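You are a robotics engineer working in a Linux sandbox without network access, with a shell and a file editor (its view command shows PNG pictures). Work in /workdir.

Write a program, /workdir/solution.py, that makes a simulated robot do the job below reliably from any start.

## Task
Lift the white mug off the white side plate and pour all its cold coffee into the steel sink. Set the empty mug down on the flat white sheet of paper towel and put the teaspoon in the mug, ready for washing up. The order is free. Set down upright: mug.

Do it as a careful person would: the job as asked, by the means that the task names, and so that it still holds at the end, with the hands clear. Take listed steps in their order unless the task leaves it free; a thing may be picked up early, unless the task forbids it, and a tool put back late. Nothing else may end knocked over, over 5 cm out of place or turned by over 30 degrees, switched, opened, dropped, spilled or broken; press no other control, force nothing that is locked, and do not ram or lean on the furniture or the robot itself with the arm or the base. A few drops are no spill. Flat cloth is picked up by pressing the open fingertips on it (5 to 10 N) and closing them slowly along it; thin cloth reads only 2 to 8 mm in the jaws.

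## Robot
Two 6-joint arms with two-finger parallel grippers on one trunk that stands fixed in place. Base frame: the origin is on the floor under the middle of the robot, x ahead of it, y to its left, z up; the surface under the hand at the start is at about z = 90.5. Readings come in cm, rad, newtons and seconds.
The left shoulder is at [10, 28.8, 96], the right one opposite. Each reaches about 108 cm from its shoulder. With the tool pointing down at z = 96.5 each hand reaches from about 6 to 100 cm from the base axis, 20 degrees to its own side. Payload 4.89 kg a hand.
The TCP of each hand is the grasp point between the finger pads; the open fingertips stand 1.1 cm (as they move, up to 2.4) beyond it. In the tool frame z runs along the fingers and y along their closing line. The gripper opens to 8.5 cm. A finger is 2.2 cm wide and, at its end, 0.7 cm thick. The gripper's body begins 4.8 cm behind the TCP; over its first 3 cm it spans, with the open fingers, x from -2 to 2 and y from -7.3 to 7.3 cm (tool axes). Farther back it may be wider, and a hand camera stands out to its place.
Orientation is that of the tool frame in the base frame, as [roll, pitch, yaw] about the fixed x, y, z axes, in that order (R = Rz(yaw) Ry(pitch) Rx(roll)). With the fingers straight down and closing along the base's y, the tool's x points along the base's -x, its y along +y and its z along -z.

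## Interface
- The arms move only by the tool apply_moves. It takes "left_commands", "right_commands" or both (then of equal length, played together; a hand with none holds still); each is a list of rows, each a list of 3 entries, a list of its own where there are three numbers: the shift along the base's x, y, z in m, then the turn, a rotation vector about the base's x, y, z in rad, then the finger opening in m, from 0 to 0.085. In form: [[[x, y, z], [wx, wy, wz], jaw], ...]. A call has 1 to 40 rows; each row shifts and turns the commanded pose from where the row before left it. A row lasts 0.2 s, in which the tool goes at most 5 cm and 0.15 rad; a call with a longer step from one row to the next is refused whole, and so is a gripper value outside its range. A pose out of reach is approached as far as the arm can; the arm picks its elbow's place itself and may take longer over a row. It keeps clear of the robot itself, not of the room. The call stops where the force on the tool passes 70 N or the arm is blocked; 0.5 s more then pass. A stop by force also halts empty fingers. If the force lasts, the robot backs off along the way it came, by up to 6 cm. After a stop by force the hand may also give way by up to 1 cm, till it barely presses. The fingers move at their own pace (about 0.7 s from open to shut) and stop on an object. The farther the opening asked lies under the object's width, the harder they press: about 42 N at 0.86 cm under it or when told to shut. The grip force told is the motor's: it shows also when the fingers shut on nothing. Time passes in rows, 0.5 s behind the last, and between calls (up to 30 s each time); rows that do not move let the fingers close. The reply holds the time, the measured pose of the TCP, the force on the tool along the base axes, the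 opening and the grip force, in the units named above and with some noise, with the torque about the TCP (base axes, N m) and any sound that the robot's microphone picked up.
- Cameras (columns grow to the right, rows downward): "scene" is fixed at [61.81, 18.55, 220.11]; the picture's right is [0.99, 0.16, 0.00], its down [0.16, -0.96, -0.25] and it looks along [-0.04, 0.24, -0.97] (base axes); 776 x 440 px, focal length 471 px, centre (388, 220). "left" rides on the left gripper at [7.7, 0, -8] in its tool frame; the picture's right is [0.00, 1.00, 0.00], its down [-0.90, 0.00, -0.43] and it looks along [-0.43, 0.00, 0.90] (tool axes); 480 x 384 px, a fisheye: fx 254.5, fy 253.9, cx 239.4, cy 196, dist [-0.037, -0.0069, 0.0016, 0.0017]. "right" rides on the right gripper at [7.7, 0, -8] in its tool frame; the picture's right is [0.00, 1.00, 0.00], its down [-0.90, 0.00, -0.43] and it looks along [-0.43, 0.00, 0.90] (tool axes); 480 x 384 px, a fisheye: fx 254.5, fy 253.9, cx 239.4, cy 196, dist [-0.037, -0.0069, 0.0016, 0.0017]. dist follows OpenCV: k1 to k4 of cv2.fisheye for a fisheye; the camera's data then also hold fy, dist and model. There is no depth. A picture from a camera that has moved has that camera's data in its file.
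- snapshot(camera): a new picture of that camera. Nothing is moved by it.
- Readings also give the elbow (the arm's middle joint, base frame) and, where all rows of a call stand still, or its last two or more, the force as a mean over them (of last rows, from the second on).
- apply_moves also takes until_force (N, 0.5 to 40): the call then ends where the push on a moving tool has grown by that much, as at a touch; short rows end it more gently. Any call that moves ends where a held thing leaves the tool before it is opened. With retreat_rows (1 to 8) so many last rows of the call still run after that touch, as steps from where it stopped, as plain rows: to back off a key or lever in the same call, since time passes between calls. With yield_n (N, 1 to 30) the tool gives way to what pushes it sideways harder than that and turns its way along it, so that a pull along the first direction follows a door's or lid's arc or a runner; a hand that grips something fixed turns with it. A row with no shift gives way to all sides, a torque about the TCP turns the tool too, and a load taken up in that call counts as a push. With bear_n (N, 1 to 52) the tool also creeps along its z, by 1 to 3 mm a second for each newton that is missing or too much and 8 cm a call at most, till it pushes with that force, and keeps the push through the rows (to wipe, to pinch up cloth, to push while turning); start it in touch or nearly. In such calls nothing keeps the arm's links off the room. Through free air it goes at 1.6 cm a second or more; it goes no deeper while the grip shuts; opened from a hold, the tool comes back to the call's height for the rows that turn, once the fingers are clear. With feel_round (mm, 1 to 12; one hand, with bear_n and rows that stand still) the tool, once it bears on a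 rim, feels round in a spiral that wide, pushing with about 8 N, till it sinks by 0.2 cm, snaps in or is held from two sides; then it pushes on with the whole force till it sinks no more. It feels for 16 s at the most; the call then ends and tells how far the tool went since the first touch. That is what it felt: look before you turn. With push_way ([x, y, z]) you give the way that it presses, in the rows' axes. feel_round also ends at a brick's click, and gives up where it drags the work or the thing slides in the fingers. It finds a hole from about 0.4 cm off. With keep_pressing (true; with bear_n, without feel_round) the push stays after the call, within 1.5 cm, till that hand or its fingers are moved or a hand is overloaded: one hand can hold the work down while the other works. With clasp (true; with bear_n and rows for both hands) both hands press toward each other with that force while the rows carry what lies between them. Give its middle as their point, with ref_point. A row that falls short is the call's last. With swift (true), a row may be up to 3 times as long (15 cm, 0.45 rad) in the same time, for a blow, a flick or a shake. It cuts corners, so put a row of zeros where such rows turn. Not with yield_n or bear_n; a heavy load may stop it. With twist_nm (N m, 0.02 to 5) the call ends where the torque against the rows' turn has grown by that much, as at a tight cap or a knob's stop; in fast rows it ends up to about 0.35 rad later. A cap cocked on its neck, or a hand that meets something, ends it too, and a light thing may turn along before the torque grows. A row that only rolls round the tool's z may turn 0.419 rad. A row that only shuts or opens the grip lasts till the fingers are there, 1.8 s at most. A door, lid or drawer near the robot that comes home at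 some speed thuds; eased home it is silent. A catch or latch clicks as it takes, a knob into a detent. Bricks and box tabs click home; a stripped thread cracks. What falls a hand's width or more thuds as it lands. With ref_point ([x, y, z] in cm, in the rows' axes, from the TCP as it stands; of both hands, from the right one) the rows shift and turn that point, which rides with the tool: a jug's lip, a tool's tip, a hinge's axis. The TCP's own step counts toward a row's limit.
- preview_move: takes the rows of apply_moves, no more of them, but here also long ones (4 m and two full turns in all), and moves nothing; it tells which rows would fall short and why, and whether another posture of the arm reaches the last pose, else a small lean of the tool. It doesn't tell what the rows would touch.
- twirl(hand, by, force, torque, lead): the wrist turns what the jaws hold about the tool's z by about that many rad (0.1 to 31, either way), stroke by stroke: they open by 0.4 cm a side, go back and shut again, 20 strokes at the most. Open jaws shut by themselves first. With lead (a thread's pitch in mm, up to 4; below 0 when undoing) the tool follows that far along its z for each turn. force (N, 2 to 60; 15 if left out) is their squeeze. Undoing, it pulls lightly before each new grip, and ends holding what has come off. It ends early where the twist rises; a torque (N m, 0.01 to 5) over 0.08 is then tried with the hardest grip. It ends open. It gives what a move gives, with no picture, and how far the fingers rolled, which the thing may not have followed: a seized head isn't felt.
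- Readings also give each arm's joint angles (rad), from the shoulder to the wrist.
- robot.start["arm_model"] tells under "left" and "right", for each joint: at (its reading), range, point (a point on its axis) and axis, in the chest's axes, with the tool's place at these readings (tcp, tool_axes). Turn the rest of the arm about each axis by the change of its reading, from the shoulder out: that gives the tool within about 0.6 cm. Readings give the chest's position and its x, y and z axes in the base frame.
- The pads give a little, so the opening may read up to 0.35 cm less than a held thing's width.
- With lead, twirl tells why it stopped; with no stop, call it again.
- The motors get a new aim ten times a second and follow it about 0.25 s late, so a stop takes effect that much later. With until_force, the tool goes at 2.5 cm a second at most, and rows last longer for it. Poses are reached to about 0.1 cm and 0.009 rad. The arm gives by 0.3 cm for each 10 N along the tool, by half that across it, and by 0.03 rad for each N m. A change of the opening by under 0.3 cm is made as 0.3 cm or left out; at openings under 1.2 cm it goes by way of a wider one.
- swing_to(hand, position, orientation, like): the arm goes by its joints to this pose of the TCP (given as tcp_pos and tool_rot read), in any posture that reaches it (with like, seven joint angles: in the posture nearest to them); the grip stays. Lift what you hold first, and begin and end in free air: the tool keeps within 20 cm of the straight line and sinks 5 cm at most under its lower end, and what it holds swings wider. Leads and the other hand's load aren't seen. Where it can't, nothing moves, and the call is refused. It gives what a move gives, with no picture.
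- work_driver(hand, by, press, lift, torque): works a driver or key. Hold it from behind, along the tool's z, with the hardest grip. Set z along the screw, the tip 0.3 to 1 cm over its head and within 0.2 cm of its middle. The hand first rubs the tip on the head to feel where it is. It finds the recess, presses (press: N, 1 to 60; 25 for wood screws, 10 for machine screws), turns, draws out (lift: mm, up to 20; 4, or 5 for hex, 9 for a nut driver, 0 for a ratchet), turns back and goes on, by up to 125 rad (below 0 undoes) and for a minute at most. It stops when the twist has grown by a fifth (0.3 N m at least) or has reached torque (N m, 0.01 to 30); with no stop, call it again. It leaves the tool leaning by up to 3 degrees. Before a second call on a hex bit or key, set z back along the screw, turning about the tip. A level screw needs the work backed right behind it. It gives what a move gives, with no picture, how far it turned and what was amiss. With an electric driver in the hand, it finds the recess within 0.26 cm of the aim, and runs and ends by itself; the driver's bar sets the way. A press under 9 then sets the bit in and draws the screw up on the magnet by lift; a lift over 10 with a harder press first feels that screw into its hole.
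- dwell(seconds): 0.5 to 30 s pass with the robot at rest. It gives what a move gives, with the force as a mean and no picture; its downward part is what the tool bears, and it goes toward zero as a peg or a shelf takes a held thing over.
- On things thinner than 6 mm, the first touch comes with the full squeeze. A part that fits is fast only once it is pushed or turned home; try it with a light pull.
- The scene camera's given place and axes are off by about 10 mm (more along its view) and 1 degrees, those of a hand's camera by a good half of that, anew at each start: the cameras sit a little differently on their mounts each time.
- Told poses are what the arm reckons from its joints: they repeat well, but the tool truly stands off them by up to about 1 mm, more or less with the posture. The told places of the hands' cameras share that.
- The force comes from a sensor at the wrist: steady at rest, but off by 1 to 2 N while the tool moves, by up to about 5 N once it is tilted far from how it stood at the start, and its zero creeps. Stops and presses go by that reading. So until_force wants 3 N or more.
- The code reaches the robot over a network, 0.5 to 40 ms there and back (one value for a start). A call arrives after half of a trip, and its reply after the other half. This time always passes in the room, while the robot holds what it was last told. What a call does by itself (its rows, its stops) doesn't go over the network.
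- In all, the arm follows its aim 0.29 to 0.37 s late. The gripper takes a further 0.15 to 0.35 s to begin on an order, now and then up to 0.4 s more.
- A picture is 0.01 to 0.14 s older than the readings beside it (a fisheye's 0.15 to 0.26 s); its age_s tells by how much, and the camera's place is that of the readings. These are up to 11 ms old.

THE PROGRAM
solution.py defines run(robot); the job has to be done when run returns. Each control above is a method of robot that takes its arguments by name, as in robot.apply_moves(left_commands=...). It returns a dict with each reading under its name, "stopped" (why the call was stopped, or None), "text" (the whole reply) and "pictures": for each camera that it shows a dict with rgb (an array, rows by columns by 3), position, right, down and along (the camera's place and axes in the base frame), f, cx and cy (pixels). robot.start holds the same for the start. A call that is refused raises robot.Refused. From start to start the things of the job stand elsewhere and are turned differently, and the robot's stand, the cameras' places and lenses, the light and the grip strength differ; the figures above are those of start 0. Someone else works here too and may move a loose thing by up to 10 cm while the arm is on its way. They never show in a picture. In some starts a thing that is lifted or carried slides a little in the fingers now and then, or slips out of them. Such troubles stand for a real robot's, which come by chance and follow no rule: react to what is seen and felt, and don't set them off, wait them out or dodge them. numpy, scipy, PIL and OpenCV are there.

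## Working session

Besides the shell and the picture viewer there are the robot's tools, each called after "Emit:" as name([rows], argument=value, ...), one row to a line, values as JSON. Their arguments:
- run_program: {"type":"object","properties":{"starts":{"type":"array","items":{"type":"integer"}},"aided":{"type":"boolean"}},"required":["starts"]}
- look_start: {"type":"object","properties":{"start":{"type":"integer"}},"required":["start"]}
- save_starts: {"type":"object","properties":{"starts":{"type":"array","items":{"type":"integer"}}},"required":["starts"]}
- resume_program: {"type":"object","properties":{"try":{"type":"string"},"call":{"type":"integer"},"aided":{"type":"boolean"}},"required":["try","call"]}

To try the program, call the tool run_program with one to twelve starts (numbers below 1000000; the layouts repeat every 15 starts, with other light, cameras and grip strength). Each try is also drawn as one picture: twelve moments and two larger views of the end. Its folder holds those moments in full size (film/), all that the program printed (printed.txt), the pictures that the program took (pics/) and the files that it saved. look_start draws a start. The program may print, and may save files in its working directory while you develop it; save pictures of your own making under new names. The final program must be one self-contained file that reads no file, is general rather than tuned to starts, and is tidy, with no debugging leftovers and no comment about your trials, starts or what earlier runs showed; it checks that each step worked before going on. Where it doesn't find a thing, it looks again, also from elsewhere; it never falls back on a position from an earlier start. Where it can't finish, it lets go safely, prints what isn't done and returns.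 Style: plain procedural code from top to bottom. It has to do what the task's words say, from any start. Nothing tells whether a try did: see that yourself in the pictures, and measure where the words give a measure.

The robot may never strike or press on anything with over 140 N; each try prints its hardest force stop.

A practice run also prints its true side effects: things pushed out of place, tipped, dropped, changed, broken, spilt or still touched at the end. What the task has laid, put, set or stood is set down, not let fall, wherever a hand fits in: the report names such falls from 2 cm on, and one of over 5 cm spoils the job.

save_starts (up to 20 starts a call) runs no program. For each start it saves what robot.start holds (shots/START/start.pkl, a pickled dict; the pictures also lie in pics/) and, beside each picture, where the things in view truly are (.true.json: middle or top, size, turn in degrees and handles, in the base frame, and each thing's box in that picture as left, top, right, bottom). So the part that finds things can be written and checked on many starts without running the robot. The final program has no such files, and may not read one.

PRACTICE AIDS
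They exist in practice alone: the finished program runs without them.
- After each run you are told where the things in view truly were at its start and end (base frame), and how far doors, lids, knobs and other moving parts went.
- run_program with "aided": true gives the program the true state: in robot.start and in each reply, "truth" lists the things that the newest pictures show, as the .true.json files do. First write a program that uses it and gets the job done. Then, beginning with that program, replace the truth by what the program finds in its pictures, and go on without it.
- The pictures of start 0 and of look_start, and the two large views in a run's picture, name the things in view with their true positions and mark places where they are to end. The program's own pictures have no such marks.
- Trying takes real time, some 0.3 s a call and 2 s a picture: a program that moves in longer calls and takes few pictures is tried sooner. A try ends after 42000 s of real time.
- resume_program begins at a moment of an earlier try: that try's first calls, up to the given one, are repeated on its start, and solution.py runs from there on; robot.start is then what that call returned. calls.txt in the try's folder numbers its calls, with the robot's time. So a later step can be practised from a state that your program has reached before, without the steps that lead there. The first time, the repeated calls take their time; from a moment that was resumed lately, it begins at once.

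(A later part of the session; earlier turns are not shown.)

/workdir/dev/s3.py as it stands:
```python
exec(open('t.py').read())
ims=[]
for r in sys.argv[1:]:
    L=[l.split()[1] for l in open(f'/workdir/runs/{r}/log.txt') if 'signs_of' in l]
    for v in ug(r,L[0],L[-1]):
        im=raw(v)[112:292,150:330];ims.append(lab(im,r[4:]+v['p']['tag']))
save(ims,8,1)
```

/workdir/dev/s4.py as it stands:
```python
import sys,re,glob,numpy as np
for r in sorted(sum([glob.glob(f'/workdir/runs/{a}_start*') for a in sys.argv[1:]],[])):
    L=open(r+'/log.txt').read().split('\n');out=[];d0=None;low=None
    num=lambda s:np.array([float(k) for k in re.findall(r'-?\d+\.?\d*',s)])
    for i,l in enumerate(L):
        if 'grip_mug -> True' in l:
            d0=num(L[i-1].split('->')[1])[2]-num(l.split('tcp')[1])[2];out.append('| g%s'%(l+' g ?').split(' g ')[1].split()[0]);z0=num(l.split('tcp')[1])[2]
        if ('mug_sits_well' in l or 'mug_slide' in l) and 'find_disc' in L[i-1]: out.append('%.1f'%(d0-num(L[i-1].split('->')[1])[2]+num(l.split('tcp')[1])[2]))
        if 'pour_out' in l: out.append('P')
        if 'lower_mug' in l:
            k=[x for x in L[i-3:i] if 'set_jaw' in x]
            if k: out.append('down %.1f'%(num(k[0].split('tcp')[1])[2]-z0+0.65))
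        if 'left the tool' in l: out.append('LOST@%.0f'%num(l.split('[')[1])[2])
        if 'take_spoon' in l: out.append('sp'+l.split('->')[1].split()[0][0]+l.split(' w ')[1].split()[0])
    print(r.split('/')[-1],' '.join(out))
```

Emit:
run_program(starts=[46,47,48,49,50,51,52,53,54,55,56,57])

```text
start 46: the program ran to its end; ended at 183 s after 88 calls; force stops 0; side effects: none; picture: runs/025_start46/film.png
truly, at the start (base frame, cm): mug middle [85.7, 19.2, 96.4], turned -135.0 degrees; kitchen sink middle [45.3, 82.1, 70.8], turned -45.0 degrees; paper towel middle [70.7, 38.9, 90.5], its own corners [[68.8, 52.2, 90.5], [57.4, 37.0, 90.5], [72.6, 25.6, 90.5], [84.0, 40.8, 90.5]], 100% lying open; teaspoon middle [63.4, 27.9, 91.2], turned -34.0 degrees; copier copy key middle [41.0, -48.1, 110.2], slid to -0.0 (shut 0.0, open 0.2); copier scan key middle [37.8, -51.3, 110.2], slid to -0.0 (shut 0.0, open 0.2); copier clean key middle [40.2, -47.3, 107.0], slid to -0.0 (shut 0.0, open 0.2); copier stop key middle [37.0, -50.5, 107.0], slid to -0.0 (shut 0.0, open 0.2); copier lid middle [61.5, -56.5, 116.4], turned to -0.0 degrees (shut 0.0, open 43.0); copier ink door middle [30.9, -57.6, 100.9], turned to 0.0 degrees (shut 0.0, open 105.0); copier middle [57.2, -58.6, 101.9], turned -135.0 degrees; ink cartridge middle [35.7, -62.6, 100.3], turned -135.0 degrees; copier paper drawer middle [53.5, -54.9, 93.3], slid to 0.0 (shut 0.0, open 28.0); paper stack middle [56.6, -58.0, 92.9], turned -135.0 degrees
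truly, at the end (base frame, cm): mug middle [71.2, 37.3, 95.8], turned -70.0 degrees; kitchen sink middle [45.3, 82.1, 70.8], turned -45.0 degrees; paper towel middle [70.7, 38.9, 90.5], its own corners [[68.8, 52.2, 90.5], [57.4, 37.0, 90.5], [72.6, 25.6, 90.5], [84.0, 40.8, 90.5]], 100% lying open; teaspoon middle [72.1, 39.1, 97.5], turned -180.0 degrees; copier copy key middle [41.0, -48.1, 110.2], slid to -0.0 (shut 0.0, open 0.2); copier scan key middle [37.8, -51.3, 110.2], slid to -0.0 (shut 0.0, open 0.2); copier clean key middle [40.2, -47.3, 107.0], slid to -0.0 (shut 0.0, open 0.2); copier stop key middle [37.0, -50.5, 107.0], slid to -0.0 (shut 0.0, open 0.2); copier lid middle [61.5, -56.5, 116.4], turned to -0.0 degrees (shut 0.0, open 43.0); copier ink door middle [30.9, -57.6, 100.9], turned to 0.0 degrees (shut 0.0, open 105.0); copier middle [57.2, -58.6, 101.9], turned -135.0 degrees; ink cartridge middle [35.7, -62.6, 100.3], turned -135.0 degrees; paper towel roll middle [92.1, 59.5, 105.7], turned -135.0 degrees; paper towel stand middle [92.1, 59.5, 108.8], turned -135.0 degrees; side plate middle [87.0, 20.5, 91.5], turned -135.0 degrees; mug middle [98.9, 39.7, 95.8], turned -45.0 degrees
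truly, parts that move: copier copy key slides from 0 (shut) to 2 (open) mm: -0 at the start, -0 to -0 on the way, -0 at the end; copier scan key slides from 0 (shut) to 2 (open) mm: -0 at the start, -0 to -0 on the way, -0 at the end; copier clean key slides from 0 (shut) to 2 (open) mm: -0 at the start, -0 to -0 on the way, -0 at the end; copier stop key slides from 0 (shut) to 2 (open) mm: -0 at the start, -0 to -0 on the way, -0 at the end; copier lid turns from 0 (shut) to 43 (open) degrees: -0 at the start, -0 to -0 on the way, -0 at the end; copier ink door turns from 0 (shut) to 105 (open) degrees: 0 at the start, 0 to 0 on the way, 0 at the end; copier paper drawer slides from 0 (shut) to 280 (open) mm: 0 at the start, 0 to 0 on the way, 0 at the end
Done: the mug stands empty on the paper towel, with the teaspoon in it.
pictures 21 grips 1 spoon takes 1

start 47: the program ran to its end; ended at 177 s after 89 calls; force stops 0; side effects: none; picture: runs/025_start47/film.png
truly, at the start (base frame, cm): mug middle [82.1, 22.7, 96.4], turned -135.0 degrees; kitchen sink middle [41.8, 85.6, 70.8], turned -45.0 degrees; paper towel middle [67.2, 42.4, 90.5], its own corners [[65.3, 55.7, 90.5], [53.9, 40.6, 90.5], [69.0, 29.1, 90.5], [80.5, 44.3, 90.5]], 100% lying open; teaspoon middle [52.3, 42.6, 91.2], turned 21.0 degrees; copier copy key middle [37.5, -44.6, 110.2], slid to -0.0 (shut 0.0, open 0.2); copier scan key middle [34.3, -47.7, 110.2], slid to -0.0 (shut 0.0, open 0.2); copier lid middle [58.0, -52.9, 116.4], turned to -0.0 degrees (shut 0.0, open 43.0); copier clean key middle [36.7, -43.7, 107.0], slid to -0.0 (shut 0.0, open 0.2); copier stop key middle [33.5, -46.9, 107.0], slid to -0.0 (shut 0.0, open 0.2); copier middle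 [53.6, -55.0, 101.9], turned -135.0 degrees; copier ink door middle [27.3, -54.1, 100.9], turned to 0.0 degrees (shut 0.0, open 105.0); ink cartridge middle [32.2, -59.0, 100.3], turned -135.0 degrees; copier paper drawer middle [50.0, -51.4, 93.3], slid to 0.0 (shut 0.0, open 28.0); paper stack middle [53.0, -54.4, 92.9], turned -135.0 degrees
truly, at the end (base frame, cm): mug middle [68.9, 41.0, 95.8], turned -67.0 degrees; kitchen sink middle [41.8, 85.6, 70.8], turned -45.0 degrees; paper towel middle [67.2, 42.4, 90.5], its own corners [[65.3, 55.7, 90.5], [53.9, 40.6, 90.5], [69.0, 29.1, 90.5], [80.5, 44.3, 90.5]], 100% lying open; teaspoon middle [69.7, 42.9, 97.5], turned 177.0 degrees; copier copy key middle [37.5, -44.6, 110.2], slid to -0.0 (shut 0.0, open 0.2); copier scan key middle [34.3, -47.7, 110.2], slid to -0.0 (shut 0.0, open 0.2); copier lid middle [58.0, -52.9, 116.4], turned to -0.0 degrees (shut 0.0, open 43.0); copier clean key middle [36.7, -43.7, 107.0], slid to -0.0 (shut 0.0, open 0.2); copier stop key middle [33.5, -46.9, 107.0], slid to -0.0 (shut 0.0, open 0.2); copier middle [53.6, -55.0, 101.9], turned -135.0 degrees; copier ink door middle [27.3, -54.1, 100.9], turned to 0.0 degrees (shut 0.0, open 105.0); ink cartridge middle [32.2, -59.0, 100.3], turned -135.0 degrees; paper towel roll middle [88.5, 63.1, 105.7], turned -135.0 degrees; paper towel stand middle [88.5, 63.1, 108.8], turned -135.0 degrees; side plate middle [83.4, 24.0, 91.5], turned -135.0 degrees; mug middle [95.4, 43.2, 95.8], turned -45.0 degrees
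truly, parts that move: copier copy key slides from 0 (shut) to 2 (open) mm: -0 at the start, -0 to -0 on the way, -0 at the end; copier scan key slides from 0 (shut) to 2 (open) mm: -0 at the start, -0 to -0 on the way, -0 at the end; copier lid turns from 0 (shut) to 43 (open) degrees: -0 at the start, -0 to -0 on the way, -0 at the end; copier clean key slides from 0 (shut) to 2 (open) mm: -0 at the start, -0 to -0 on the way, -0 at the end; copier stop key slides from 0 (shut) to 2 (open) mm: -0 at the start, -0 to -0 on the way, -0 at the end; copier ink door turns from 0 (shut) to 105 (open) degrees: 0 at the start, 0 to 0 on the way, 0 at the end; copier paper drawer slides from 0 (shut) to 280 (open) mm: 0 at the start, 0 to 0 on the way, 0 at the end; kitchen sink faucet lever turns from 0 (shut) to 28 (open) degrees: -0 at the start, -0 to -0 on the way, -0 at the end
Done: the mug stands empty on the paper towel, with the teaspoon in it.
pictures 21 grips 1 spoon takes 1

start 48: the program ran to its end; ended at 171 s after 87 calls; force stops 0; side effects: none; picture: runs/025_start48/film.png
truly, at the start (base frame, cm): mug middle [85.7, 19.2, 96.4], turned -135.0 degrees; kitchen sink middle [45.3, 82.1, 70.8], turned -45.0 degrees; paper towel middle [70.7, 38.9, 90.5], its own corners [[68.8, 52.2, 90.5], [57.4, 37.0, 90.5], [72.6, 25.6, 90.5], [84.0, 40.8, 90.5]], 100% lying open; teaspoon middle [56.4, 42.7, 91.2], turned 154.0 degrees; copier copy key middle [41.0, -48.1, 110.2], slid to -0.0 (shut 0.0, open 0.2); copier scan key middle [37.8, -51.3, 110.2], slid to -0.0 (shut 0.0, open 0.2); copier clean key middle [40.2, -47.3, 107.0], slid to -0.0 (shut 0.0, open 0.2); copier stop key middle [37.0, -50.5, 107.0], slid to -0.0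 (shut 0.0, open 0.2); copier lid middle [61.5, -56.5, 116.4], turned to -0.0 degrees (shut 0.0, open 43.0); copier ink door middle [30.9, -57.6, 100.9], turned to 0.0 degrees (shut 0.0, open 105.0); copier middle [57.2, -58.6, 101.9], turned -135.0 degrees; ink cartridge middle [35.7, -62.6, 100.3], turned -135.0 degrees; copier paper drawer middle [53.5, -54.9, 93.3], slid to 0.0 (shut 0.0, open 28.0); paper stack middle [56.6, -58.0, 92.9], turned -135.0 degrees
truly, at the end (base frame, cm): mug middle [75.4, 38.1, 95.8], turned -70.0 degrees; kitchen sink middle [45.3, 82.1, 70.8], turned -45.0 degrees; paper towel middle [70.7, 38.9, 90.5], its own corners [[68.9, 52.2, 90.5], [57.4, 37.0, 90.5], [72.5, 25.6, 90.5], [84.0, 40.7, 90.5]], 100% lying open; teaspoon middle [76.2, 39.9, 97.5], turned -180.0 degrees; copier copy key middle [41.0, -48.1, 110.2], slid to -0.0 (shut 0.0, open 0.2); copier scan key middle [37.8, -51.3, 110.2], slid to -0.0 (shut 0.0, open 0.2); copier clean key middle [40.2, -47.3, 107.0], slid to -0.0 (shut 0.0, open 0.2); copier stop key middle [37.0, -50.5, 107.0], slid to -0.0 (shut 0.0, open 0.2); copier lid middle [61.5, -56.5, 116.4], turned to -0.0 degrees (shut 0.0, open 43.0); copier ink door middle [30.9, -57.6, 100.9], turned to 0.0 degrees (shut 0.0, open 105.0); copier middle [57.2, -58.6, 101.9], turned -135.0 degrees; paper towel roll middle [92.1, 59.5, 105.7], turned -135.0 degrees; paper towel stand middle [92.1, 59.5, 108.8], turned -135.0 degrees; ink cartridge middle [35.7, -62.6, 100.3], turned -135.0 degrees; mug middle [98.9, 39.7, 95.8], turned -45.0 degrees; side plate middle [87.0, 20.5, 91.5], turned -135.0 degrees
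truly, parts that move: copier copy key slides from 0 (shut) to 2 (open) mm: -0 at the start, -0 to -0 on the way, -0 at the end; copier scan key slides from 0 (shut) to 2 (open) mm: -0 at the start, -0 to -0 on the way, -0 at the end; copier clean key slides from 0 (shut) to 2 (open) mm: -0 at the start, -0 to -0 on the way, -0 at the end; copier stop key slides from 0 (shut) to 2 (open) mm: -0 at the start, -0 to -0 on the way, -0 at the end; copier lid turns from 0 (shut) to 43 (open) degrees: -0 at the start, -0 to -0 on the way, -0 at the end; copier ink door turns from 0 (shut) to 105 (open) degrees: 0 at the start, 0 to 0 on the way, 0 at the end; copier paper drawer slides from 0 (shut) to 280 (open) mm: 0 at the start, 0 to 0 on the way, 0 at the end; kitchen sink faucet lever turns from 0 (shut) to 28 (open) degrees: -0 at the start, -0 to -0 on the way, -0 at the end
Done: the mug stands empty on the paper towel, with the teaspoon in it.
pictures 21 grips 1 spoon takes 1

start 49: the program ran to its end; ended at 175 s after 87 calls; force stops 0; side effects: none; picture: runs/025_start49/film.png
truly, at the start (base frame, cm): mug middle [89.2, 15.7, 96.4], turned -135.0 degrees; kitchen sink middle [48.9, 78.6, 70.8], turned -45.0 degrees; paper towel middle [74.2, 35.4, 90.5], its own corners [[72.4, 48.7, 90.5], [60.9, 33.5, 90.5], [76.1, 22.1, 90.5], [87.5, 37.2, 90.5]], 100% lying open; teaspoon middle [50.8, 32.1, 91.2], turned 152.0 degrees; copier copy key middle [44.6, -51.6, 110.2], slid to -0.0 (shut 0.0, open 0.2); copier scan key middle [41.4, -54.8, 110.2], slid to -0.0 (shut 0.0, open 0.2); copier clean key middle [43.8, -50.8, 107.0], slid to -0.0 (shut 0.0, open 0.2); copier stop key middle [40.6, -54.0, 107.0], slid to -0.0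 (shut 0.0, open 0.2); copier lid middle [65.0, -60.0, 116.4], turned to -0.0 degrees (shut 0.0, open 43.0); copier ink door middle [34.4, -61.1, 100.9], turned to 0.0 degrees (shut 0.0, open 105.0); ink cartridge middle [39.3, -66.1, 100.3], turned -135.0 degrees; copier middle [60.7, -62.1, 101.9], turned -135.0 degrees; copier paper drawer middle [57.1, -58.5, 93.3], slid to 0.0 (shut 0.0, open 28.0); paper stack middle [60.1, -61.5, 92.9], turned -135.0 degrees
truly, at the end (base frame, cm): mug middle [74.8, 33.8, 95.8], turned -70.0 degrees; kitchen sink middle [48.9, 78.6, 70.8], turned -45.0 degrees; paper towel middle [74.2, 35.4, 90.5], its own corners [[72.4, 48.7, 90.5], [60.9, 33.5, 90.5], [76.1, 22.1, 90.5], [87.5, 37.2, 90.5]], 100% lying open; teaspoon middle [75.7, 35.7, 97.5], turned -180.0 degrees; copier copy key middle [44.6, -51.6, 110.2], slid to -0.0 (shut 0.0, open 0.2); copier scan key middle [41.4, -54.8, 110.2], slid to -0.0 (shut 0.0, open 0.2); copier clean key middle [43.8, -50.8, 107.0], slid to -0.0 (shut 0.0, open 0.2); copier stop key middle [40.6, -54.0, 107.0], slid to -0.0 (shut 0.0, open 0.2); copier lid middle [65.0, -60.0, 116.4], turned to -0.0 degrees (shut 0.0, open 43.0); copier ink door middle [34.4, -61.1, 100.9], turned to 0.0 degrees (shut 0.0, open 105.0); ink cartridge middle [39.3, -66.1, 100.3], turned -135.0 degrees; copier middle [60.7, -62.1, 101.9], turned -135.0 degrees; paper towel roll middle [95.6, 56.0, 105.7], turned -135.0 degrees; copier paper drawer middle [57.1, -58.5, 93.3], slid to 0.0 (shut 0.0, open 28.0); paper towel stand middle [95.6, 56.0, 108.8], turned -135.0 degrees; side plate middle [90.5, 17.0, 91.5], turned -135.0 degrees
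truly, parts that move: copier copy key slides from 0 (shut) to 2 (open) mm: -0 at the start, -0 to -0 on the way, -0 at the end; copier scan key slides from 0 (shut) to 2 (open) mm: -0 at the start, -0 to -0 on the way, -0 at the end; copier clean key slides from 0 (shut) to 2 (open) mm: -0 at the start, -0 to -0 on the way, -0 at the end; copier stop key slides from 0 (shut) to 2 (open) mm: -0 at the start, -0 to -0 on the way, -0 at the end; copier lid turns from 0 (shut) to 43 (open) degrees: -0 at the start, -0 to -0 on the way, -0 at the end; copier ink door turns from 0 (shut) to 105 (open) degrees: 0 at the start, 0 to 0 on the way, 0 at the end; copier paper drawer slides from 0 (shut) to 280 (open) mm: 0 at the start, 0 to 0 on the way, 0 at the end; kitchen sink faucet lever turns from 0 (shut) to 28 (open) degrees: -0 at the start, -0 to -0 on the way, -0 at the end
Done: the mug stands empty on the paper towel, with the teaspoon in it.
pictures 21 grips 1 spoon takes 1

start 50: the program ran to its end; ended at 182 s after 90 calls; force stops 0; side effects: none; picture: runs/025_start50/film.png
truly, at the start (base frame, cm): mug middle [82.1, 22.7, 96.4], turned -135.0 degrees; kitchen sink middle [41.8, 85.6, 70.8], turned -45.0 degrees; paper towel middle [67.2, 42.4, 90.5], its own corners [[65.3, 55.7, 90.5], [53.9, 40.6, 90.5], [69.0, 29.1, 90.5], [80.5, 44.3, 90.5]], 100% lying open; teaspoon middle [52.7, 41.2, 91.2], turned 62.0 degrees; copier copy key middle [37.5, -44.6, 110.2], slid to -0.0 (shut 0.0, open 0.2); copier scan key middle [34.3, -47.7, 110.2], slid to -0.0 (shut 0.0, open 0.2); copier clean key middle [36.7, -43.7, 107.0], slid to -0.0 (shut 0.0, open 0.2); copier stop key middle [33.5, -46.9, 107.0], slid to -0.0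 (shut 0.0, open 0.2); copier ink door middle [27.3, -54.1, 100.9], turned to 0.0 degrees (shut 0.0, open 105.0); ink cartridge middle [32.2, -59.0, 100.3], turned -135.0 degrees; copier lid middle [58.0, -52.9, 116.4], turned to -0.0 degrees (shut 0.0, open 43.0); copier middle [53.6, -55.0, 101.9], turned -135.0 degrees; copier paper drawer middle [50.0, -51.4, 93.3], slid to 0.0 (shut 0.0, open 28.0); paper stack middle [53.0, -54.4, 92.9], turned -135.0 degrees
truly, at the end (base frame, cm): mug middle [67.8, 40.7, 95.8], turned -68.0 degrees; kitchen sink middle [41.8, 85.6, 70.8], turned -45.0 degrees; paper towel middle [67.2, 42.4, 90.5], its own corners [[65.3, 55.7, 90.5], [53.9, 40.5, 90.5], [69.0, 29.1, 90.5], [80.5, 44.3, 90.5]], 100% lying open; teaspoon middle [68.7, 42.5, 97.6], turned 180.0 degrees; copier copy key middle [37.5, -44.6, 110.2], slid to -0.0 (shut 0.0, open 0.2); copier scan key middle [34.3, -47.7, 110.2], slid to -0.0 (shut 0.0, open 0.2); copier clean key middle [36.7, -43.7, 107.0], slid to -0.0 (shut 0.0, open 0.2); copier stop key middle [33.5, -46.9, 107.0], slid to -0.0 (shut 0.0, open 0.2); copier ink door middle [27.3, -54.1, 100.9], turned to 0.0 degrees (shut 0.0, open 105.0); ink cartridge middle [32.2, -59.0, 100.3], turned -135.0 degrees; copier lid middle [58.0, -52.9, 116.4], turned to -0.0 degrees (shut 0.0, open 43.0); paper towel roll middle [88.5, 63.1, 105.7], turned -135.0 degrees; side plate middle [83.4, 24.0, 91.5], turned -135.0 degrees; paper towel stand middle [88.5, 63.1, 108.8], turned -135.0 degrees; copier middle [53.6, -55.0, 101.9], turned -135.0 degrees; mug middle [95.4, 43.2, 95.8], turned -45.0 degrees
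truly, parts that move: copier copy key slides from 0 (shut) to 2 (open) mm: -0 at the start, -0 to -0 on the way, -0 at the end; copier scan key slides from 0 (shut) to 2 (open) mm: -0 at the start, -0 to -0 on the way, -0 at the end; copier clean key slides from 0 (shut) to 2 (open) mm: -0 at the start, -0 to -0 on the way, -0 at the end; copier stop key slides from 0 (shut) to 2 (open) mm: -0 at the start, -0 to -0 on the way, -0 at the end; copier ink door turns from 0 (shut) to 105 (open) degrees: 0 at the start, 0 to 0 on the way, 0 at the end; copier lid turns from 0 (shut) to 43 (open) degrees: -0 at the start, -0 to -0 on the way, -0 at the end; copier paper drawer slides from 0 (shut) to 280 (open) mm: 0 at the start, 0 to 0 on the way, 0 at the end; kitchen sink faucet lever turns from 0 (shut) to 28 (open) degrees: -0 at the start, -0 to -0 on the way, -0 at the end
Done: the mug stands empty on the paper towel, with the teaspoon in it.
pictures 22 grips 1 spoon takes 1

start 51: the program ran to its end; ended at 205 s after 115 calls; force stops 0; side effects: none; picture: runs/025_start51/film.png
truly, at the start (base frame, cm): mug middle [85.7, 19.2, 96.4], turned -135.0 degrees; kitchen sink middle [45.3, 82.1, 70.8], turned -45.0 degrees; paper towel middle [70.7, 38.9, 90.5], its own corners [[68.8, 52.2, 90.5], [57.4, 37.0, 90.5], [72.6, 25.6, 90.5], [84.0, 40.8, 90.5]], 100% lying open; teaspoon middle [49.8, 41.0, 91.2], turned 136.0 degrees
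truly, at the end (base frame, cm): mug middle [71.3, 37.1, 95.8], turned -68.0 degrees; kitchen sink middle [45.3, 82.1, 70.8], turned -45.0 degrees; paper towel middle [70.7, 38.9, 90.5], its own corners [[68.9, 52.2, 90.5], [57.4, 37.0, 90.5], [72.5, 25.6, 90.5], [84.0, 40.7, 90.5]], 100% lying open; teaspoon middle [72.6, 38.8, 97.7], turned 180.0 degrees; paper towel roll middle [92.1, 59.6, 105.7], turned -135.0 degrees; side plate middle [87.0, 20.5, 91.5], turned -135.0 degrees; paper towel stand middle [92.1, 59.6, 108.8], turned -135.0 degrees; mug middle [98.9, 39.7, 95.8], turned -45.0 degrees; tumbler middle [79.2, 63.7, 96.3], turned -135.0 degrees; sweetener box middle [108.9, 31.1, 94.0], turned -105.0 degrees
truly, parts that move: pod coffee maker lid turns from 0 (shut) to 80 (open) degrees: -0 at the start, -0 to -0 on the way, -0 at the end; kitchen sink faucet lever turns from 0 (shut) to 28 (open) degrees: -0 at the start, -0 to -0 on the way, -0 at the end
Done: the mug stands empty on the paper towel, with the teaspoon in it.
pictures 28 grips 2 spoon takes 1

start 52: the program ran to its end; ended at 175 s after 90 calls; force stops 0; side effects: none; picture: runs/025_start52/film.png
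truly, at the start (base frame, cm): mug middle [85.7, 19.2, 96.4], turned -135.0 degrees; kitchen sink middle [45.3, 82.1, 70.8], turned -45.0 degrees; paper towel middle [70.7, 38.9, 90.5], its own corners [[68.8, 52.2, 90.5], [57.4, 37.0, 90.5], [72.6, 25.6, 90.5], [84.0, 40.8, 90.5]], 100% lying open; teaspoon middle [67.2, 17.8, 91.2], turned 153.0 degrees; copier copy key middle [41.0, -48.1, 110.2], slid to -0.0 (shut 0.0, open 0.2); copier scan key middle [37.8, -51.3, 110.2], slid to -0.0 (shut 0.0, open 0.2); copier clean key middle [40.2, -47.3, 107.0], slid to -0.0 (shut 0.0, open 0.2); copier stop key middle [37.0, -50.5, 107.0], slid to -0.0 (shut 0.0, open 0.2); copier lid middle [61.5, -56.5, 116.4], turned to -0.0 degrees (shut 0.0, open 43.0); copier ink door middle [30.9, -57.6, 100.9], turned to 0.0 degrees (shut 0.0, open 105.0); copier middle [57.2, -58.6, 101.9], turned -135.0 degrees; ink cartridge middle [35.7, -62.6, 100.3], turned -135.0 degrees; copier paper drawer middle [53.5, -54.9, 93.3], slid to 0.0 (shut 0.0, open 28.0); paper stack middle [56.6, -58.0, 92.9], turned -135.0 degrees
truly, at the end (base frame, cm): mug middle [71.2, 37.7, 95.8], turned -68.0 degrees; kitchen sink middle [45.3, 82.1, 70.8], turned -45.0 degrees; paper towel middle [70.7, 38.9, 90.5], its own corners [[68.8, 52.2, 90.5], [57.4, 37.0, 90.5], [72.6, 25.6, 90.5], [84.0, 40.8, 90.5]], 100% lying open; teaspoon middle [72.0, 39.3, 97.5], turned 180.0 degrees; copier copy key middle [41.0, -48.1, 110.2], slid to -0.0 (shut 0.0, open 0.2); copier scan key middle [37.8, -51.3, 110.2], slid to -0.0 (shut 0.0, open 0.2); copier clean key middle [40.2, -47.3, 107.0], slid to -0.0 (shut 0.0, open 0.2); copier stop key middle [37.0, -50.5, 107.0], slid to -0.0 (shut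 0.0, open 0.2); copier lid middle [61.5, -56.5, 116.4], turned to -0.0 degrees (shut 0.0, open 43.0); copier ink door middle [30.9, -57.6, 100.9], turned to 0.0 degrees (shut 0.0, open 105.0); copier middle [57.2, -58.6, 101.9], turned -135.0 degrees; ink cartridge middle [35.7, -62.6, 100.3], turned -135.0 degrees; paper towel roll middle [92.1, 59.5, 105.7], turned -135.0 degrees; paper towel stand middle [92.1, 59.5, 108.8], turned -135.0 degrees; side plate middle [87.0, 20.5, 91.5], turned -135.0 degrees; copier paper drawer middle [53.5, -54.9, 93.3], slid to 0.0 (shut 0.0, open 28.0)
truly, parts that move: copier copy key slides from 0 (shut) to 2 (open) mm: -0 at the start, -0 to -0 on the way, -0 at the end; copier scan key slides from 0 (shut) to 2 (open) mm: -0 at the start, -0 to -0 on the way, -0 at the end; copier clean key slides from 0 (shut) to 2 (open) mm: -0 at the start, -0 to -0 on the way, -0 at the end; copier stop key slides from 0 (shut) to 2 (open) mm: -0 at the start, -0 to -0 on the way, -0 at the end; copier lid turns from 0 (shut) to 43 (open) degrees: -0 at the start, -0 to -0 on the way, -0 at the end; copier ink door turns from 0 (shut) to 105 (open) degrees: 0 at the start, 0 to 0 on the way, 0 at the end; copier paper drawer slides from 0 (shut) to 280 (open) mm: 0 at the start, 0 to 0 on the way, 0 at the end; kitchen sink faucet lever turns from 0 (shut) to 28 (open) degrees: -0 at the start, -0 to -0 on the way, -0 at the end
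Done: the mug stands empty on the paper towel, with the teaspoon in it.
pictures 22 grips 1 spoon takes 1

start 53: the program ran to its end; ended at 182 s after 88 calls; force stops 0; side effects: none; picture: runs/025_start53/film.png
truly, at the start (base frame, cm): mug middle [85.7, 19.2, 96.4], turned -135.0 degrees; kitchen sink middle [45.3, 82.1, 70.8], turned -45.0 degrees; paper towel middle [70.7, 38.9, 90.5], its own corners [[68.8, 52.2, 90.5], [57.4, 37.0, 90.5], [72.6, 25.6, 90.5], [84.0, 40.8, 90.5]], 100% lying open; teaspoon middle [55.4, 42.7, 91.2], turned -55.0 degrees; copier copy key middle [41.0, -48.1, 110.2], slid to -0.0 (shut 0.0, open 0.2); copier scan key middle [37.8, -51.3, 110.2], slid to -0.0 (shut 0.0, open 0.2); copier clean key middle [40.2, -47.3, 107.0], slid to -0.0 (shut 0.0, open 0.2); copier stop key middle [37.0, -50.5, 107.0], slid to -0.0 (shut 0.0, open 0.2); copier lid middle [61.5, -56.5, 116.4], turned to -0.0 degrees (shut 0.0, open 43.0); copier ink door middle [30.9, -57.6, 100.9], turned to 0.0 degrees (shut 0.0, open 105.0); copier middle [57.2, -58.6, 101.9], turned -135.0 degrees; ink cartridge middle [35.7, -62.6, 100.3], turned -135.0 degrees; copier paper drawer middle [53.5, -54.9, 93.3], slid to 0.0 (shut 0.0, open 28.0); paper stack middle [56.6, -58.0, 92.9], turned -135.0 degrees
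truly, at the end (base frame, cm): mug middle [71.4, 37.1, 95.8], turned -68.0 degrees; kitchen sink middle [45.3, 82.1, 70.8], turned -45.0 degrees; paper towel middle [70.7, 38.9, 90.5], its own corners [[68.9, 52.2, 90.5], [57.4, 37.0, 90.5], [72.5, 25.6, 90.5], [84.0, 40.7, 90.5]], 100% lying open; teaspoon middle [72.2, 38.8, 97.6], turned 179.0 degrees; copier copy key middle [41.0, -48.1, 110.2], slid to -0.0 (shut 0.0, open 0.2); copier scan key middle [37.8, -51.3, 110.2], slid to -0.0 (shut 0.0, open 0.2); copier clean key middle [40.2, -47.3, 107.0], slid to -0.0 (shut 0.0, open 0.2); copier stop key middle [37.0, -50.5, 107.0], slid to -0.0 (shut 0.0, open 0.2); copier lid middle [61.5, -56.5, 116.4], turned to -0.0 degrees (shut 0.0, open 43.0); copier ink door middle [30.9, -57.6, 100.9], turned to 0.0 degrees (shut 0.0, open 105.0); copier middle [57.2, -58.6, 101.9], turned -135.0 degrees; ink cartridge middle [35.7, -62.6, 100.3], turned -135.0 degrees; paper towel roll middle [92.1, 59.5, 105.7], turned -135.0 degrees; copier paper drawer middle [53.5, -54.9, 93.3], slid to 0.0 (shut 0.0, open 28.0); side plate middle [87.0, 20.5, 91.5], turned -135.0 degrees; paper towel stand middle [92.1, 59.5, 108.8], turned -135.0 degrees
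truly, parts that move: copier copy key slides from 0 (shut) to 2 (open) mm: -0 at the start, -0 to -0 on the way, -0 at the end; copier scan key slides from 0 (shut) to 2 (open) mm: -0 at the start, -0 to -0 on the way, -0 at the end; copier clean key slides from 0 (shut) to 2 (open) mm: -0 at the start, -0 to -0 on the way, -0 at the end; copier stop key slides from 0 (shut) to 2 (open) mm: -0 at the start, -0 to -0 on the way, -0 at the end; copier lid turns from 0 (shut) to 43 (open) degrees: -0 at the start, -0 to -0 on the way, -0 at the end; copier ink door turns from 0 (shut) to 105 (open) degrees: 0 at the start, 0 to 0 on the way, 0 at the end; copier paper drawer slides from 0 (shut) to 280 (open) mm: 0 at the start, 0 to 0 on the way, 0 at the end; kitchen sink faucet lever turns from 0 (shut) to 28 (open) degrees: -0 at the start, -0 to -0 on the way, -0 at the end
Done: the mug stands empty on the paper towel, with the teaspoon in it.
pictures 21 grips 1 spoon takes 1

start 54: the program ran to its end; ended at 191 s after 88 calls; force stops 0; side effects: none; picture: runs/025_start54/film.png
truly, at the start (base frame, cm): mug middle [89.2, 15.7, 96.4], turned -135.0 degrees; kitchen sink middle [48.9, 78.6, 70.8], turned -45.0 degrees; paper towel middle [74.2, 35.4, 90.5], its own corners [[72.4, 48.7, 90.5], [60.9, 33.5, 90.5], [76.1, 22.1, 90.5], [87.5, 37.2, 90.5]], 100% lying open; teaspoon middle [65.1, 23.1, 91.2], turned -30.0 degrees; copier copy key middle [44.6, -51.6, 110.2], slid to -0.0 (shut 0.0, open 0.2); copier scan key middle [41.4, -54.8, 110.2], slid to -0.0 (shut 0.0, open 0.2); copier clean key middle [43.8, -50.8, 107.0], slid to -0.0 (shut 0.0, open 0.2); copier stop key middle [40.6, -54.0, 107.0], slid to -0.0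 (shut 0.0, open 0.2); copier ink door middle [34.4, -61.1, 100.9], turned to 0.0 degrees (shut 0.0, open 105.0); copier lid middle [65.0, -60.0, 116.4], turned to -0.0 degrees (shut 0.0, open 43.0); ink cartridge middle [39.3, -66.1, 100.3], turned -135.0 degrees; copier middle [60.7, -62.1, 101.9], turned -135.0 degrees; copier paper drawer middle [57.1, -58.5, 93.3], slid to 0.0 (shut 0.0, open 28.0); paper stack middle [60.1, -61.5, 92.9], turned -135.0 degrees
truly, at the end (base frame, cm): mug middle [75.0, 33.6, 95.8], turned -69.0 degrees; kitchen sink middle [48.9, 78.6, 70.8], turned -45.0 degrees; paper towel middle [74.3, 35.4, 90.5], its own corners [[72.4, 48.7, 90.5], [61.0, 33.5, 90.5], [76.2, 22.1, 90.5], [87.6, 37.3, 90.5]], 100% lying open; teaspoon middle [75.8, 35.3, 97.5], turned 180.0 degrees; copier copy key middle [44.6, -51.6, 110.2], slid to -0.0 (shut 0.0, open 0.2); copier scan key middle [41.4, -54.8, 110.2], slid to -0.0 (shut 0.0, open 0.2); copier clean key middle [43.8, -50.8, 107.0], slid to -0.0 (shut 0.0, open 0.2); copier stop key middle [40.6, -54.0, 107.0], slid to -0.0 (shut 0.0, open 0.2); copier ink door middle [34.4, -61.1, 100.9], turned to 0.0 degrees (shut 0.0, open 105.0); copier lid middle [65.0, -60.0, 116.4], turned to -0.0 degrees (shut 0.0, open 43.0); ink cartridge middle [39.3, -66.1, 100.3], turned -135.0 degrees; copier middle [60.7, -62.1, 101.9], turned -135.0 degrees; copier paper drawer middle [57.1, -58.5, 93.3], slid to 0.0 (shut 0.0, open 28.0); paper towel roll middle [95.6, 56.0, 105.7], turned -135.0 degrees; side plate middle [90.5, 17.0, 91.5], turned -135.0 degrees; paper towel stand middle [95.6, 56.0, 108.8], turned -135.0 degrees
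truly, parts that move: copier copy key slides from 0 (shut) to 2 (open) mm: -0 at the start, -0 to -0 on the way, -0 at the end; copier scan key slides from 0 (shut) to 2 (open) mm: -0 at the start, -0 to -0 on the way, -0 at the end; copier clean key slides from 0 (shut) to 2 (open) mm: -0 at the start, -0 to -0 on the way, -0 at the end; copier stop key slides from 0 (shut) to 2 (open) mm: -0 at the start, -0 to -0 on the way, -0 at the end; copier ink door turns from 0 (shut) to 105 (open) degrees: 0 at the start, 0 to 0 on the way, 0 at the end; copier lid turns from 0 (shut) to 43 (open) degrees: -0 at the start, -0 to -0 on the way, -0 at the end; copier paper drawer slides from 0 (shut) to 280 (open) mm: 0 at the start, 0 to 0 on the way, 0 at the end; kitchen sink faucet lever turns from 0 (shut) to 28 (open) degrees: -0 at the start, -0 to -0 on the way, -0 at the end
Done: the mug stands empty on the paper towel, with the teaspoon in it.
pictures 21 grips 1 spoon takes 1

start 55: the program ran to its end; ended at 184 s after 90 calls; force stops 0; side effects: none; picture: runs/025_start55/film.png
truly, at the start (base frame, cm): mug middle [85.7, 19.2, 96.4], turned -135.0 degrees; kitchen sink middle [45.3, 82.1, 70.8], turned -45.0 degrees; paper towel middle [70.7, 38.9, 90.5], its own corners [[68.8, 52.2, 90.5], [57.4, 37.0, 90.5], [72.6, 25.6, 90.5], [84.0, 40.8, 90.5]], 100% lying open; teaspoon middle [67.5, 26.3, 91.2], turned -78.0 degrees; copier copy key middle [41.0, -48.1, 110.2], slid to -0.0 (shut 0.0, open 0.2); copier scan key middle [37.9, -51.3, 110.2], slid to -0.0 (shut 0.0, open 0.2); copier clean key middle [40.2, -47.3, 107.0], slid to -0.0 (shut 0.0, open 0.2); copier stop key middle [37.0, -50.5, 107.0], slid to -0.0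 (shut 0.0, open 0.2); copier lid middle [61.5, -56.4, 116.4], turned to -0.0 degrees (shut 0.0, open 43.0); copier ink door middle [30.9, -57.6, 100.9], turned to 0.0 degrees (shut 0.0, open 105.0); copier middle [57.2, -58.6, 101.9], turned -135.0 degrees; ink cartridge middle [35.7, -62.6, 100.3], turned -135.0 degrees; copier paper drawer middle [53.5, -54.9, 93.3], slid to 0.0 (shut 0.0, open 28.0); paper stack middle [56.6, -58.0, 92.9], turned -135.0 degrees
truly, at the end (base frame, cm): mug middle [74.6, 38.9, 95.8], turned -69.0 degrees; kitchen sink middle [45.3, 82.1, 70.8], turned -45.0 degrees; paper towel middle [70.7, 38.9, 90.6], its own corners [[68.8, 52.2, 90.5], [57.5, 37.0, 90.5], [72.0, 25.8, 90.8], [83.9, 40.6, 90.5]], 100% lying open; teaspoon middle [75.5, 40.7, 97.6], turned 172.0 degrees; copier copy key middle [41.0, -48.1, 110.2], slid to -0.0 (shut 0.0, open 0.2); copier scan key middle [37.9, -51.3, 110.2], slid to -0.0 (shut 0.0, open 0.2); copier clean key middle [40.2, -47.3, 107.0], slid to -0.0 (shut 0.0, open 0.2); copier stop key middle [37.0, -50.5, 107.0], slid to -0.0 (shut 0.0, open 0.2); copier lid middle [61.5, -56.4, 116.4], turned to -0.0 degrees (shut 0.0, open 43.0); paper towel roll middle [92.1, 59.6, 105.7], turned -135.0 degrees; copier ink door middle [30.9, -57.6, 100.9], turned to 0.0 degrees (shut 0.0, open 105.0); paper towel stand middle [92.1, 59.6, 108.8], turned -135.0 degrees; copier middle [57.2, -58.6, 101.9], turned -135.0 degrees; ink cartridge middle [35.7, -62.6, 100.3], turned -135.0 degrees; mug middle [98.9, 39.7, 95.8], turned -45.0 degrees; side plate middle [87.0, 20.5, 91.5], turned -135.0 degrees
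truly, parts that move: copier copy key slides from 0 (shut) to 2 (open) mm: -0 at the start, -0 to -0 on the way, -0 at the end; copier scan key slides from 0 (shut) to 2 (open) mm: -0 at the start, -0 to -0 on the way, -0 at the end; copier clean key slides from 0 (shut) to 2 (open) mm: -0 at the start, -0 to -0 on the way, -0 at the end; copier stop key slides from 0 (shut) to 2 (open) mm: -0 at the start, -0 to -0 on the way, -0 at the end; copier lid turns from 0 (shut) to 43 (open) degrees: -0 at the start, -0 to -0 on the way, -0 at the end; copier ink door turns from 0 (shut) to 105 (open) degrees: 0 at the start, 0 to 0 on the way, 0 at the end; copier paper drawer slides from 0 (shut) to 280 (open) mm: 0 at the start, 0 to 0 on the way, 0 at the end; kitchen sink faucet lever turns from 0 (shut) to 28 (open) degrees: -0 at the start, -0 to -0 on the way, -0 at the end
Done: the mug stands empty on the paper towel, with the teaspoon in it.
pictures 22 grips 1 spoon takes 1

start 56: the program ran to its end; ended at 176 s after 90 calls; force stops 0; side effects: none; picture: runs/025_start56/film.png
truly, at the start (base frame, cm): mug middle [85.7, 19.2, 96.4], turned -135.0 degrees; kitchen sink middle [45.3, 82.1, 70.8], turned -45.0 degrees; paper towel middle [70.7, 38.9, 90.5], its own corners [[68.8, 52.2, 90.5], [57.4, 37.0, 90.5], [72.6, 25.6, 90.5], [84.0, 40.8, 90.5]], 100% lying open; teaspoon middle [55.5, 28.2, 91.2], turned 167.0 degrees; copier copy key middle [41.0, -48.1, 110.2], slid to -0.0 (shut 0.0, open 0.2); copier scan key middle [37.8, -51.3, 110.2], slid to -0.0 (shut 0.0, open 0.2); copier clean key middle [40.2, -47.3, 107.0], slid to -0.0 (shut 0.0, open 0.2); copier stop key middle [37.0, -50.5, 107.0], slid to -0.0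 (shut 0.0, open 0.2); copier lid middle [61.5, -56.5, 116.4], turned to -0.0 degrees (shut 0.0, open 43.0); copier ink door middle [30.9, -57.6, 100.9], turned to 0.0 degrees (shut 0.0, open 105.0); copier middle [57.2, -58.6, 101.9], turned -135.0 degrees; ink cartridge middle [35.7, -62.6, 100.3], turned -135.0 degrees; copier paper drawer middle [53.5, -54.9, 93.3], slid to 0.0 (shut 0.0, open 28.0)
truly, at the end (base frame, cm): mug middle [71.3, 37.3, 95.8], turned -68.0 degrees; kitchen sink middle [45.3, 82.1, 70.8], turned -45.0 degrees; paper towel middle [70.7, 38.9, 90.5], its own corners [[68.8, 52.2, 90.5], [57.4, 37.0, 90.5], [72.6, 25.6, 90.5], [84.0, 40.8, 90.5]], 100% lying open; teaspoon middle [72.2, 39.1, 97.5], turned -178.0 degrees; copier copy key middle [41.0, -48.1, 110.2], slid to -0.0 (shut 0.0, open 0.2); copier scan key middle [37.8, -51.3, 110.2], slid to -0.0 (shut 0.0, open 0.2); copier clean key middle [40.2, -47.3, 107.0], slid to -0.0 (shut 0.0, open 0.2); copier stop key middle [37.0, -50.5, 107.0], slid to -0.0 (shut 0.0, open 0.2); copier lid middle [61.5, -56.5, 116.4], turned to -0.0 degrees (shut 0.0, open 43.0); copier ink door middle [30.9, -57.6, 100.9], turned to 0.0 degrees (shut 0.0, open 105.0); copier middle [57.2, -58.6, 101.9], turned -135.0 degrees; ink cartridge middle [35.7, -62.6, 100.3], turned -135.0 degrees; copier paper drawer middle [53.5, -54.9, 93.3], slid to 0.0 (shut 0.0, open 28.0); paper towel roll middle [92.1, 59.5, 105.7], turned -135.0 degrees; side plate middle [87.0, 20.5, 91.5], turned -135.0 degrees; paper towel stand middle [92.1, 59.5, 108.8], turned -135.0 degrees
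truly, parts that move: copier copy key slides from 0 (shut) to 2 (open) mm: -0 at the start, -0 to -0 on the way, -0 at the end; copier scan key slides from 0 (shut) to 2 (open) mm: -0 at the start, -0 to -0 on the way, -0 at the end; copier clean key slides from 0 (shut) to 2 (open) mm: -0 at the start, -0 to -0 on the way, -0 at the end; copier stop key slides from 0 (shut) to 2 (open) mm: -0 at the start, -0 to -0 on the way, -0 at the end; copier lid turns from 0 (shut) to 43 (open) degrees: -0 at the start, -0 to -0 on the way, -0 at the end; copier ink door turns from 0 (shut) to 105 (open) degrees: 0 at the start, 0 to 0 on the way, 0 at the end; copier paper drawer slides from 0 (shut) to 280 (open) mm: 0 at the start, 0 to 0 on the way, 0 at the end; kitchen sink faucet lever turns from 0 (shut) to 28 (open) degrees: -0 at the start, -0 to -0 on the way, -0 at the end
Done: the mug stands empty on the paper towel, with the teaspoon in it.
pictures 22 grips 1 spoon takes 1

start 57: the program ran to its end; ended at 177 s after 87 calls; force stops 0; side effects: none; picture: runs/025_start57/film.png
truly, at the start (base frame, cm): mug middle [85.7, 19.2, 96.4], turned -135.0 degrees; kitchen sink middle [45.3, 82.1, 70.8], turned -45.0 degrees; paper towel middle [70.7, 38.9, 90.5], its own corners [[68.8, 52.2, 90.5], [57.4, 37.0, 90.5], [72.6, 25.6, 90.5], [84.0, 40.8, 90.5]], 100% lying open; teaspoon middle [55.9, 38.9, 91.2], turned 40.0 degrees; copier copy key middle [41.0, -48.1, 110.2], slid to -0.0 (shut 0.0, open 0.2); copier scan key middle [37.9, -51.3, 110.2], slid to -0.0 (shut 0.0, open 0.2); copier clean key middle [40.2, -47.3, 107.0], slid to -0.0 (shut 0.0, open 0.2); copier stop key middle [37.0, -50.5, 107.0], slid to -0.0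 (shut 0.0, open 0.2); copier lid middle [61.5, -56.4, 116.4], turned to -0.0 degrees (shut 0.0, open 43.0); copier ink door middle [30.9, -57.6, 100.9], turned to 0.0 degrees (shut 0.0, open 105.0); copier middle [57.2, -58.6, 101.9], turned -135.0 degrees; ink cartridge middle [35.7, -62.6, 100.3], turned -135.0 degrees; copier paper drawer middle [53.5, -54.9, 93.3], slid to 0.0 (shut 0.0, open 28.0)
truly, at the end (base frame, cm): mug middle [71.4, 37.4, 95.8], turned -68.0 degrees; kitchen sink middle [45.3, 82.1, 70.8], turned -45.0 degrees; paper towel middle [70.7, 38.9, 90.5], its own corners [[68.8, 52.2, 90.5], [57.4, 37.1, 90.5], [72.5, 25.6, 90.5], [84.0, 40.8, 90.5]], 100% lying open; teaspoon middle [72.3, 39.1, 97.6], turned -179.0 degrees; copier copy key middle [41.0, -48.1, 110.2], slid to -0.0 (shut 0.0, open 0.2); copier scan key middle [37.9, -51.3, 110.2], slid to -0.0 (shut 0.0, open 0.2); copier clean key middle [40.2, -47.3, 107.0], slid to -0.0 (shut 0.0, open 0.2); copier stop key middle [37.0, -50.5, 107.0], slid to -0.0 (shut 0.0, open 0.2); copier lid middle [61.5, -56.4, 116.4], turned to -0.0 degrees (shut 0.0, open 43.0); copier ink door middle [30.9, -57.6, 100.9], turned to 0.0 degrees (shut 0.0, open 105.0); copier middle [57.2, -58.6, 101.9], turned -135.0 degrees; ink cartridge middle [35.7, -62.6, 100.3], turned -135.0 degrees; copier paper drawer middle [53.5, -54.9, 93.3], slid to 0.0 (shut 0.0, open 28.0); paper towel roll middle [92.1, 59.6, 105.7], turned -135.0 degrees; paper towel stand middle [92.1, 59.6, 108.8], turned -135.0 degrees; side plate middle [87.0, 20.5, 91.5], turned -135.0 degrees
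truly, parts that move: copier copy key slides from 0 (shut) to 2 (open) mm: -0 at the start, -0 to -0 on the way, -0 at the end; copier scan key slides from 0 (shut) to 2 (open) mm: -0 at the start, -0 to -0 on the way, -0 at the end; copier clean key slides from 0 (shut) to 2 (open) mm: -0 at the start, -0 to -0 on the way, -0 at the end; copier stop key slides from 0 (shut) to 2 (open) mm: -0 at the start, -0 to -0 on the way, -0 at the end; copier lid turns from 0 (shut) to 43 (open) degrees: -0 at the start, -0 to -0 on the way, -0 at the end; copier ink door turns from 0 (shut) to 105 (open) degrees: 0 at the start, 0 to 0 on the way, 0 at the end; copier paper drawer slides from 0 (shut) to 280 (open) mm: 0 at the start, 0 to 0 on the way, 0 at the end
Done: the mug stands empty on the paper towel, with the teaspoon in it.
pictures 21 grips 1 spoon takes 1
```

```bash
cd /workdir && cmp solution.py dev/sol_v4.py && python dev/s4.py 025 && grep -h STOP runs/025_start*/log.txt | cut -c1-110 | awk '{print $2,$3,$4,$5,$6,$7,$8,$9,$10,$11,$12,$13}' | sed 's/row [0-9]*/row N/' | sort | uniq -c; grep -A22 -m1 "grip_mug -> True" runs/025_start51/log.txt | cut -c1-160; python dev/s3.py runs/025_start*
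```

```text
025_start46 | g37.4 0.0 -0.0 -0.0 P down 0.4 spT0.75
025_start47 | g23.0 -0.1 -0.1 -0.1 P down 0.1 spT0.76
025_start48 | g35.2 0.0 -0.0 -0.0 P down 0.1 spT0.76
025_start49 | g24.2 0.0 -0.0 0.1 P down 0.1 spT0.76
025_start50 | g38.7 0.2 0.1 -0.8 P down 0.1 spT0.76
025_start51 | g25.7 0.6 3.1 down 3.5 | g25.4 -0.0 -0.0 -0.1 -0.1 P down 0.1 spT0.76
025_start52 | g38.6 0.0 0.0 -0.0 P down 1.3 spT0.77
025_start53 | g41.0 0.0 -0.0 0.0 P down 0.1 spT0.72
025_start54 | g29.7 0.0 -0.0 -0.0 P down 0.1 spT0.76
025_start55 | g31.8 -0.0 -0.0 -0.0 P down 0.1 spT0.76
025_start56 | g39.3 0.0 -0.0 -0.0 P down 0.1 spT0.77
025_start57 | g38.3 -0.0 -0.0 0.8 P down 0.6 spT0.76
     39 STOP stopped in row N (left hand): the force on the tool
  47.8 p9  grip_mug -> True   tcp [86.8, 20.44, 99.12] w 7.76 g 25.7 F [1.0, -0.3, 2.2]
  50.7 p10   find_disc -> ([86.97 20.56 97.35] 1.00)
  50.7 p10  mug_slide -> 0.61   tcp [86.82, 20.43, 101.9] w 7.72 g 25.6 F [1.2, 0.6, -2.1]
  52.8     STOP stopped in row 7 (left hand): the force on the tool changed  [86.4, 20.89, 101.99] []
  54.3 p11   find_disc -> ([86.76 21.22 94.97] 1.00)
  54.3 p11  mug_slide -> 3.09   tcp [86.39, 20.84, 101.97] w 7.8 g 25.1 F [0.9, 2.1, 2.0]
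  56.9     STOP stopped in row 4 (left hand): the force on the tool changed  [86.8, 20.47, 101.97] []
  58.6 p11   set_jaw -> None   tcp [86.8, 20.48, 101.98] w 8.52 g 0.1 F [0.5, 0.7, 2.4]
  62.3 p11  lower_mug -> None
  62.3 p11 lift_mug -> False   tcp [83.13, 17.07, 106.8] w 8.52 g 0.0 F [1.1, 1.1, 2.3]
  64.9 p12  find_mug -> (0.82 [87.10 20.92 101.18])
  64.9 p12  find_disc -> ([87.17 20.80 94.81] 1.00)
  64.9 p12  find_bar -> (0.40 221.03)
  64.9 p12 locate_mug -> view rim [87.17 20.80 101.63] h 221.02734519074195 e False
  67.7 p13  find_mug -> (0.78 [87.17 21.10 101.18])
  72.2 p14  find_mug -> (0.69 [87.32 20.95 101.18])
  77.2 p14  set_jaw -> None   tcp [87.11, 20.66, 99.08] w 7.72 g 26.0 F [0.9, 0.7, 2.4]
  78.0 p15  find_disc -> ([87.24 20.77 95.18] 1.00)
  78.0 p15 grip_mug -> True   tcp [87.11, 20.66, 99.08] w 7.72 g 25.4 F [0.9, 0.2, 2.4]
  81.0 p16   find_disc -> ([87.23 20.85 97.98] 1.00)
  81.0 p16  mug_slide -> 0.02   tcp [87.12, 20.74, 101.86] w 7.72 g 25.5 F [1.3, 0.6, -1.9]
  90.5     STOP stopped in row 36 (left hand): the force on the tool changed [74.61, 34.33, 101.88] []
  91.4 p17   find_disc -> ([74.69 34.53 98.04] 1.00)Traceback (most recent call last):
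  File "/workdir/dev/s3.py", line 1, in <module>
    exec(open('t.py').read())
         ~~~~^^^^^^^^
FileNotFoundError: [Errno 2] No such file or directory: 't.py'
```

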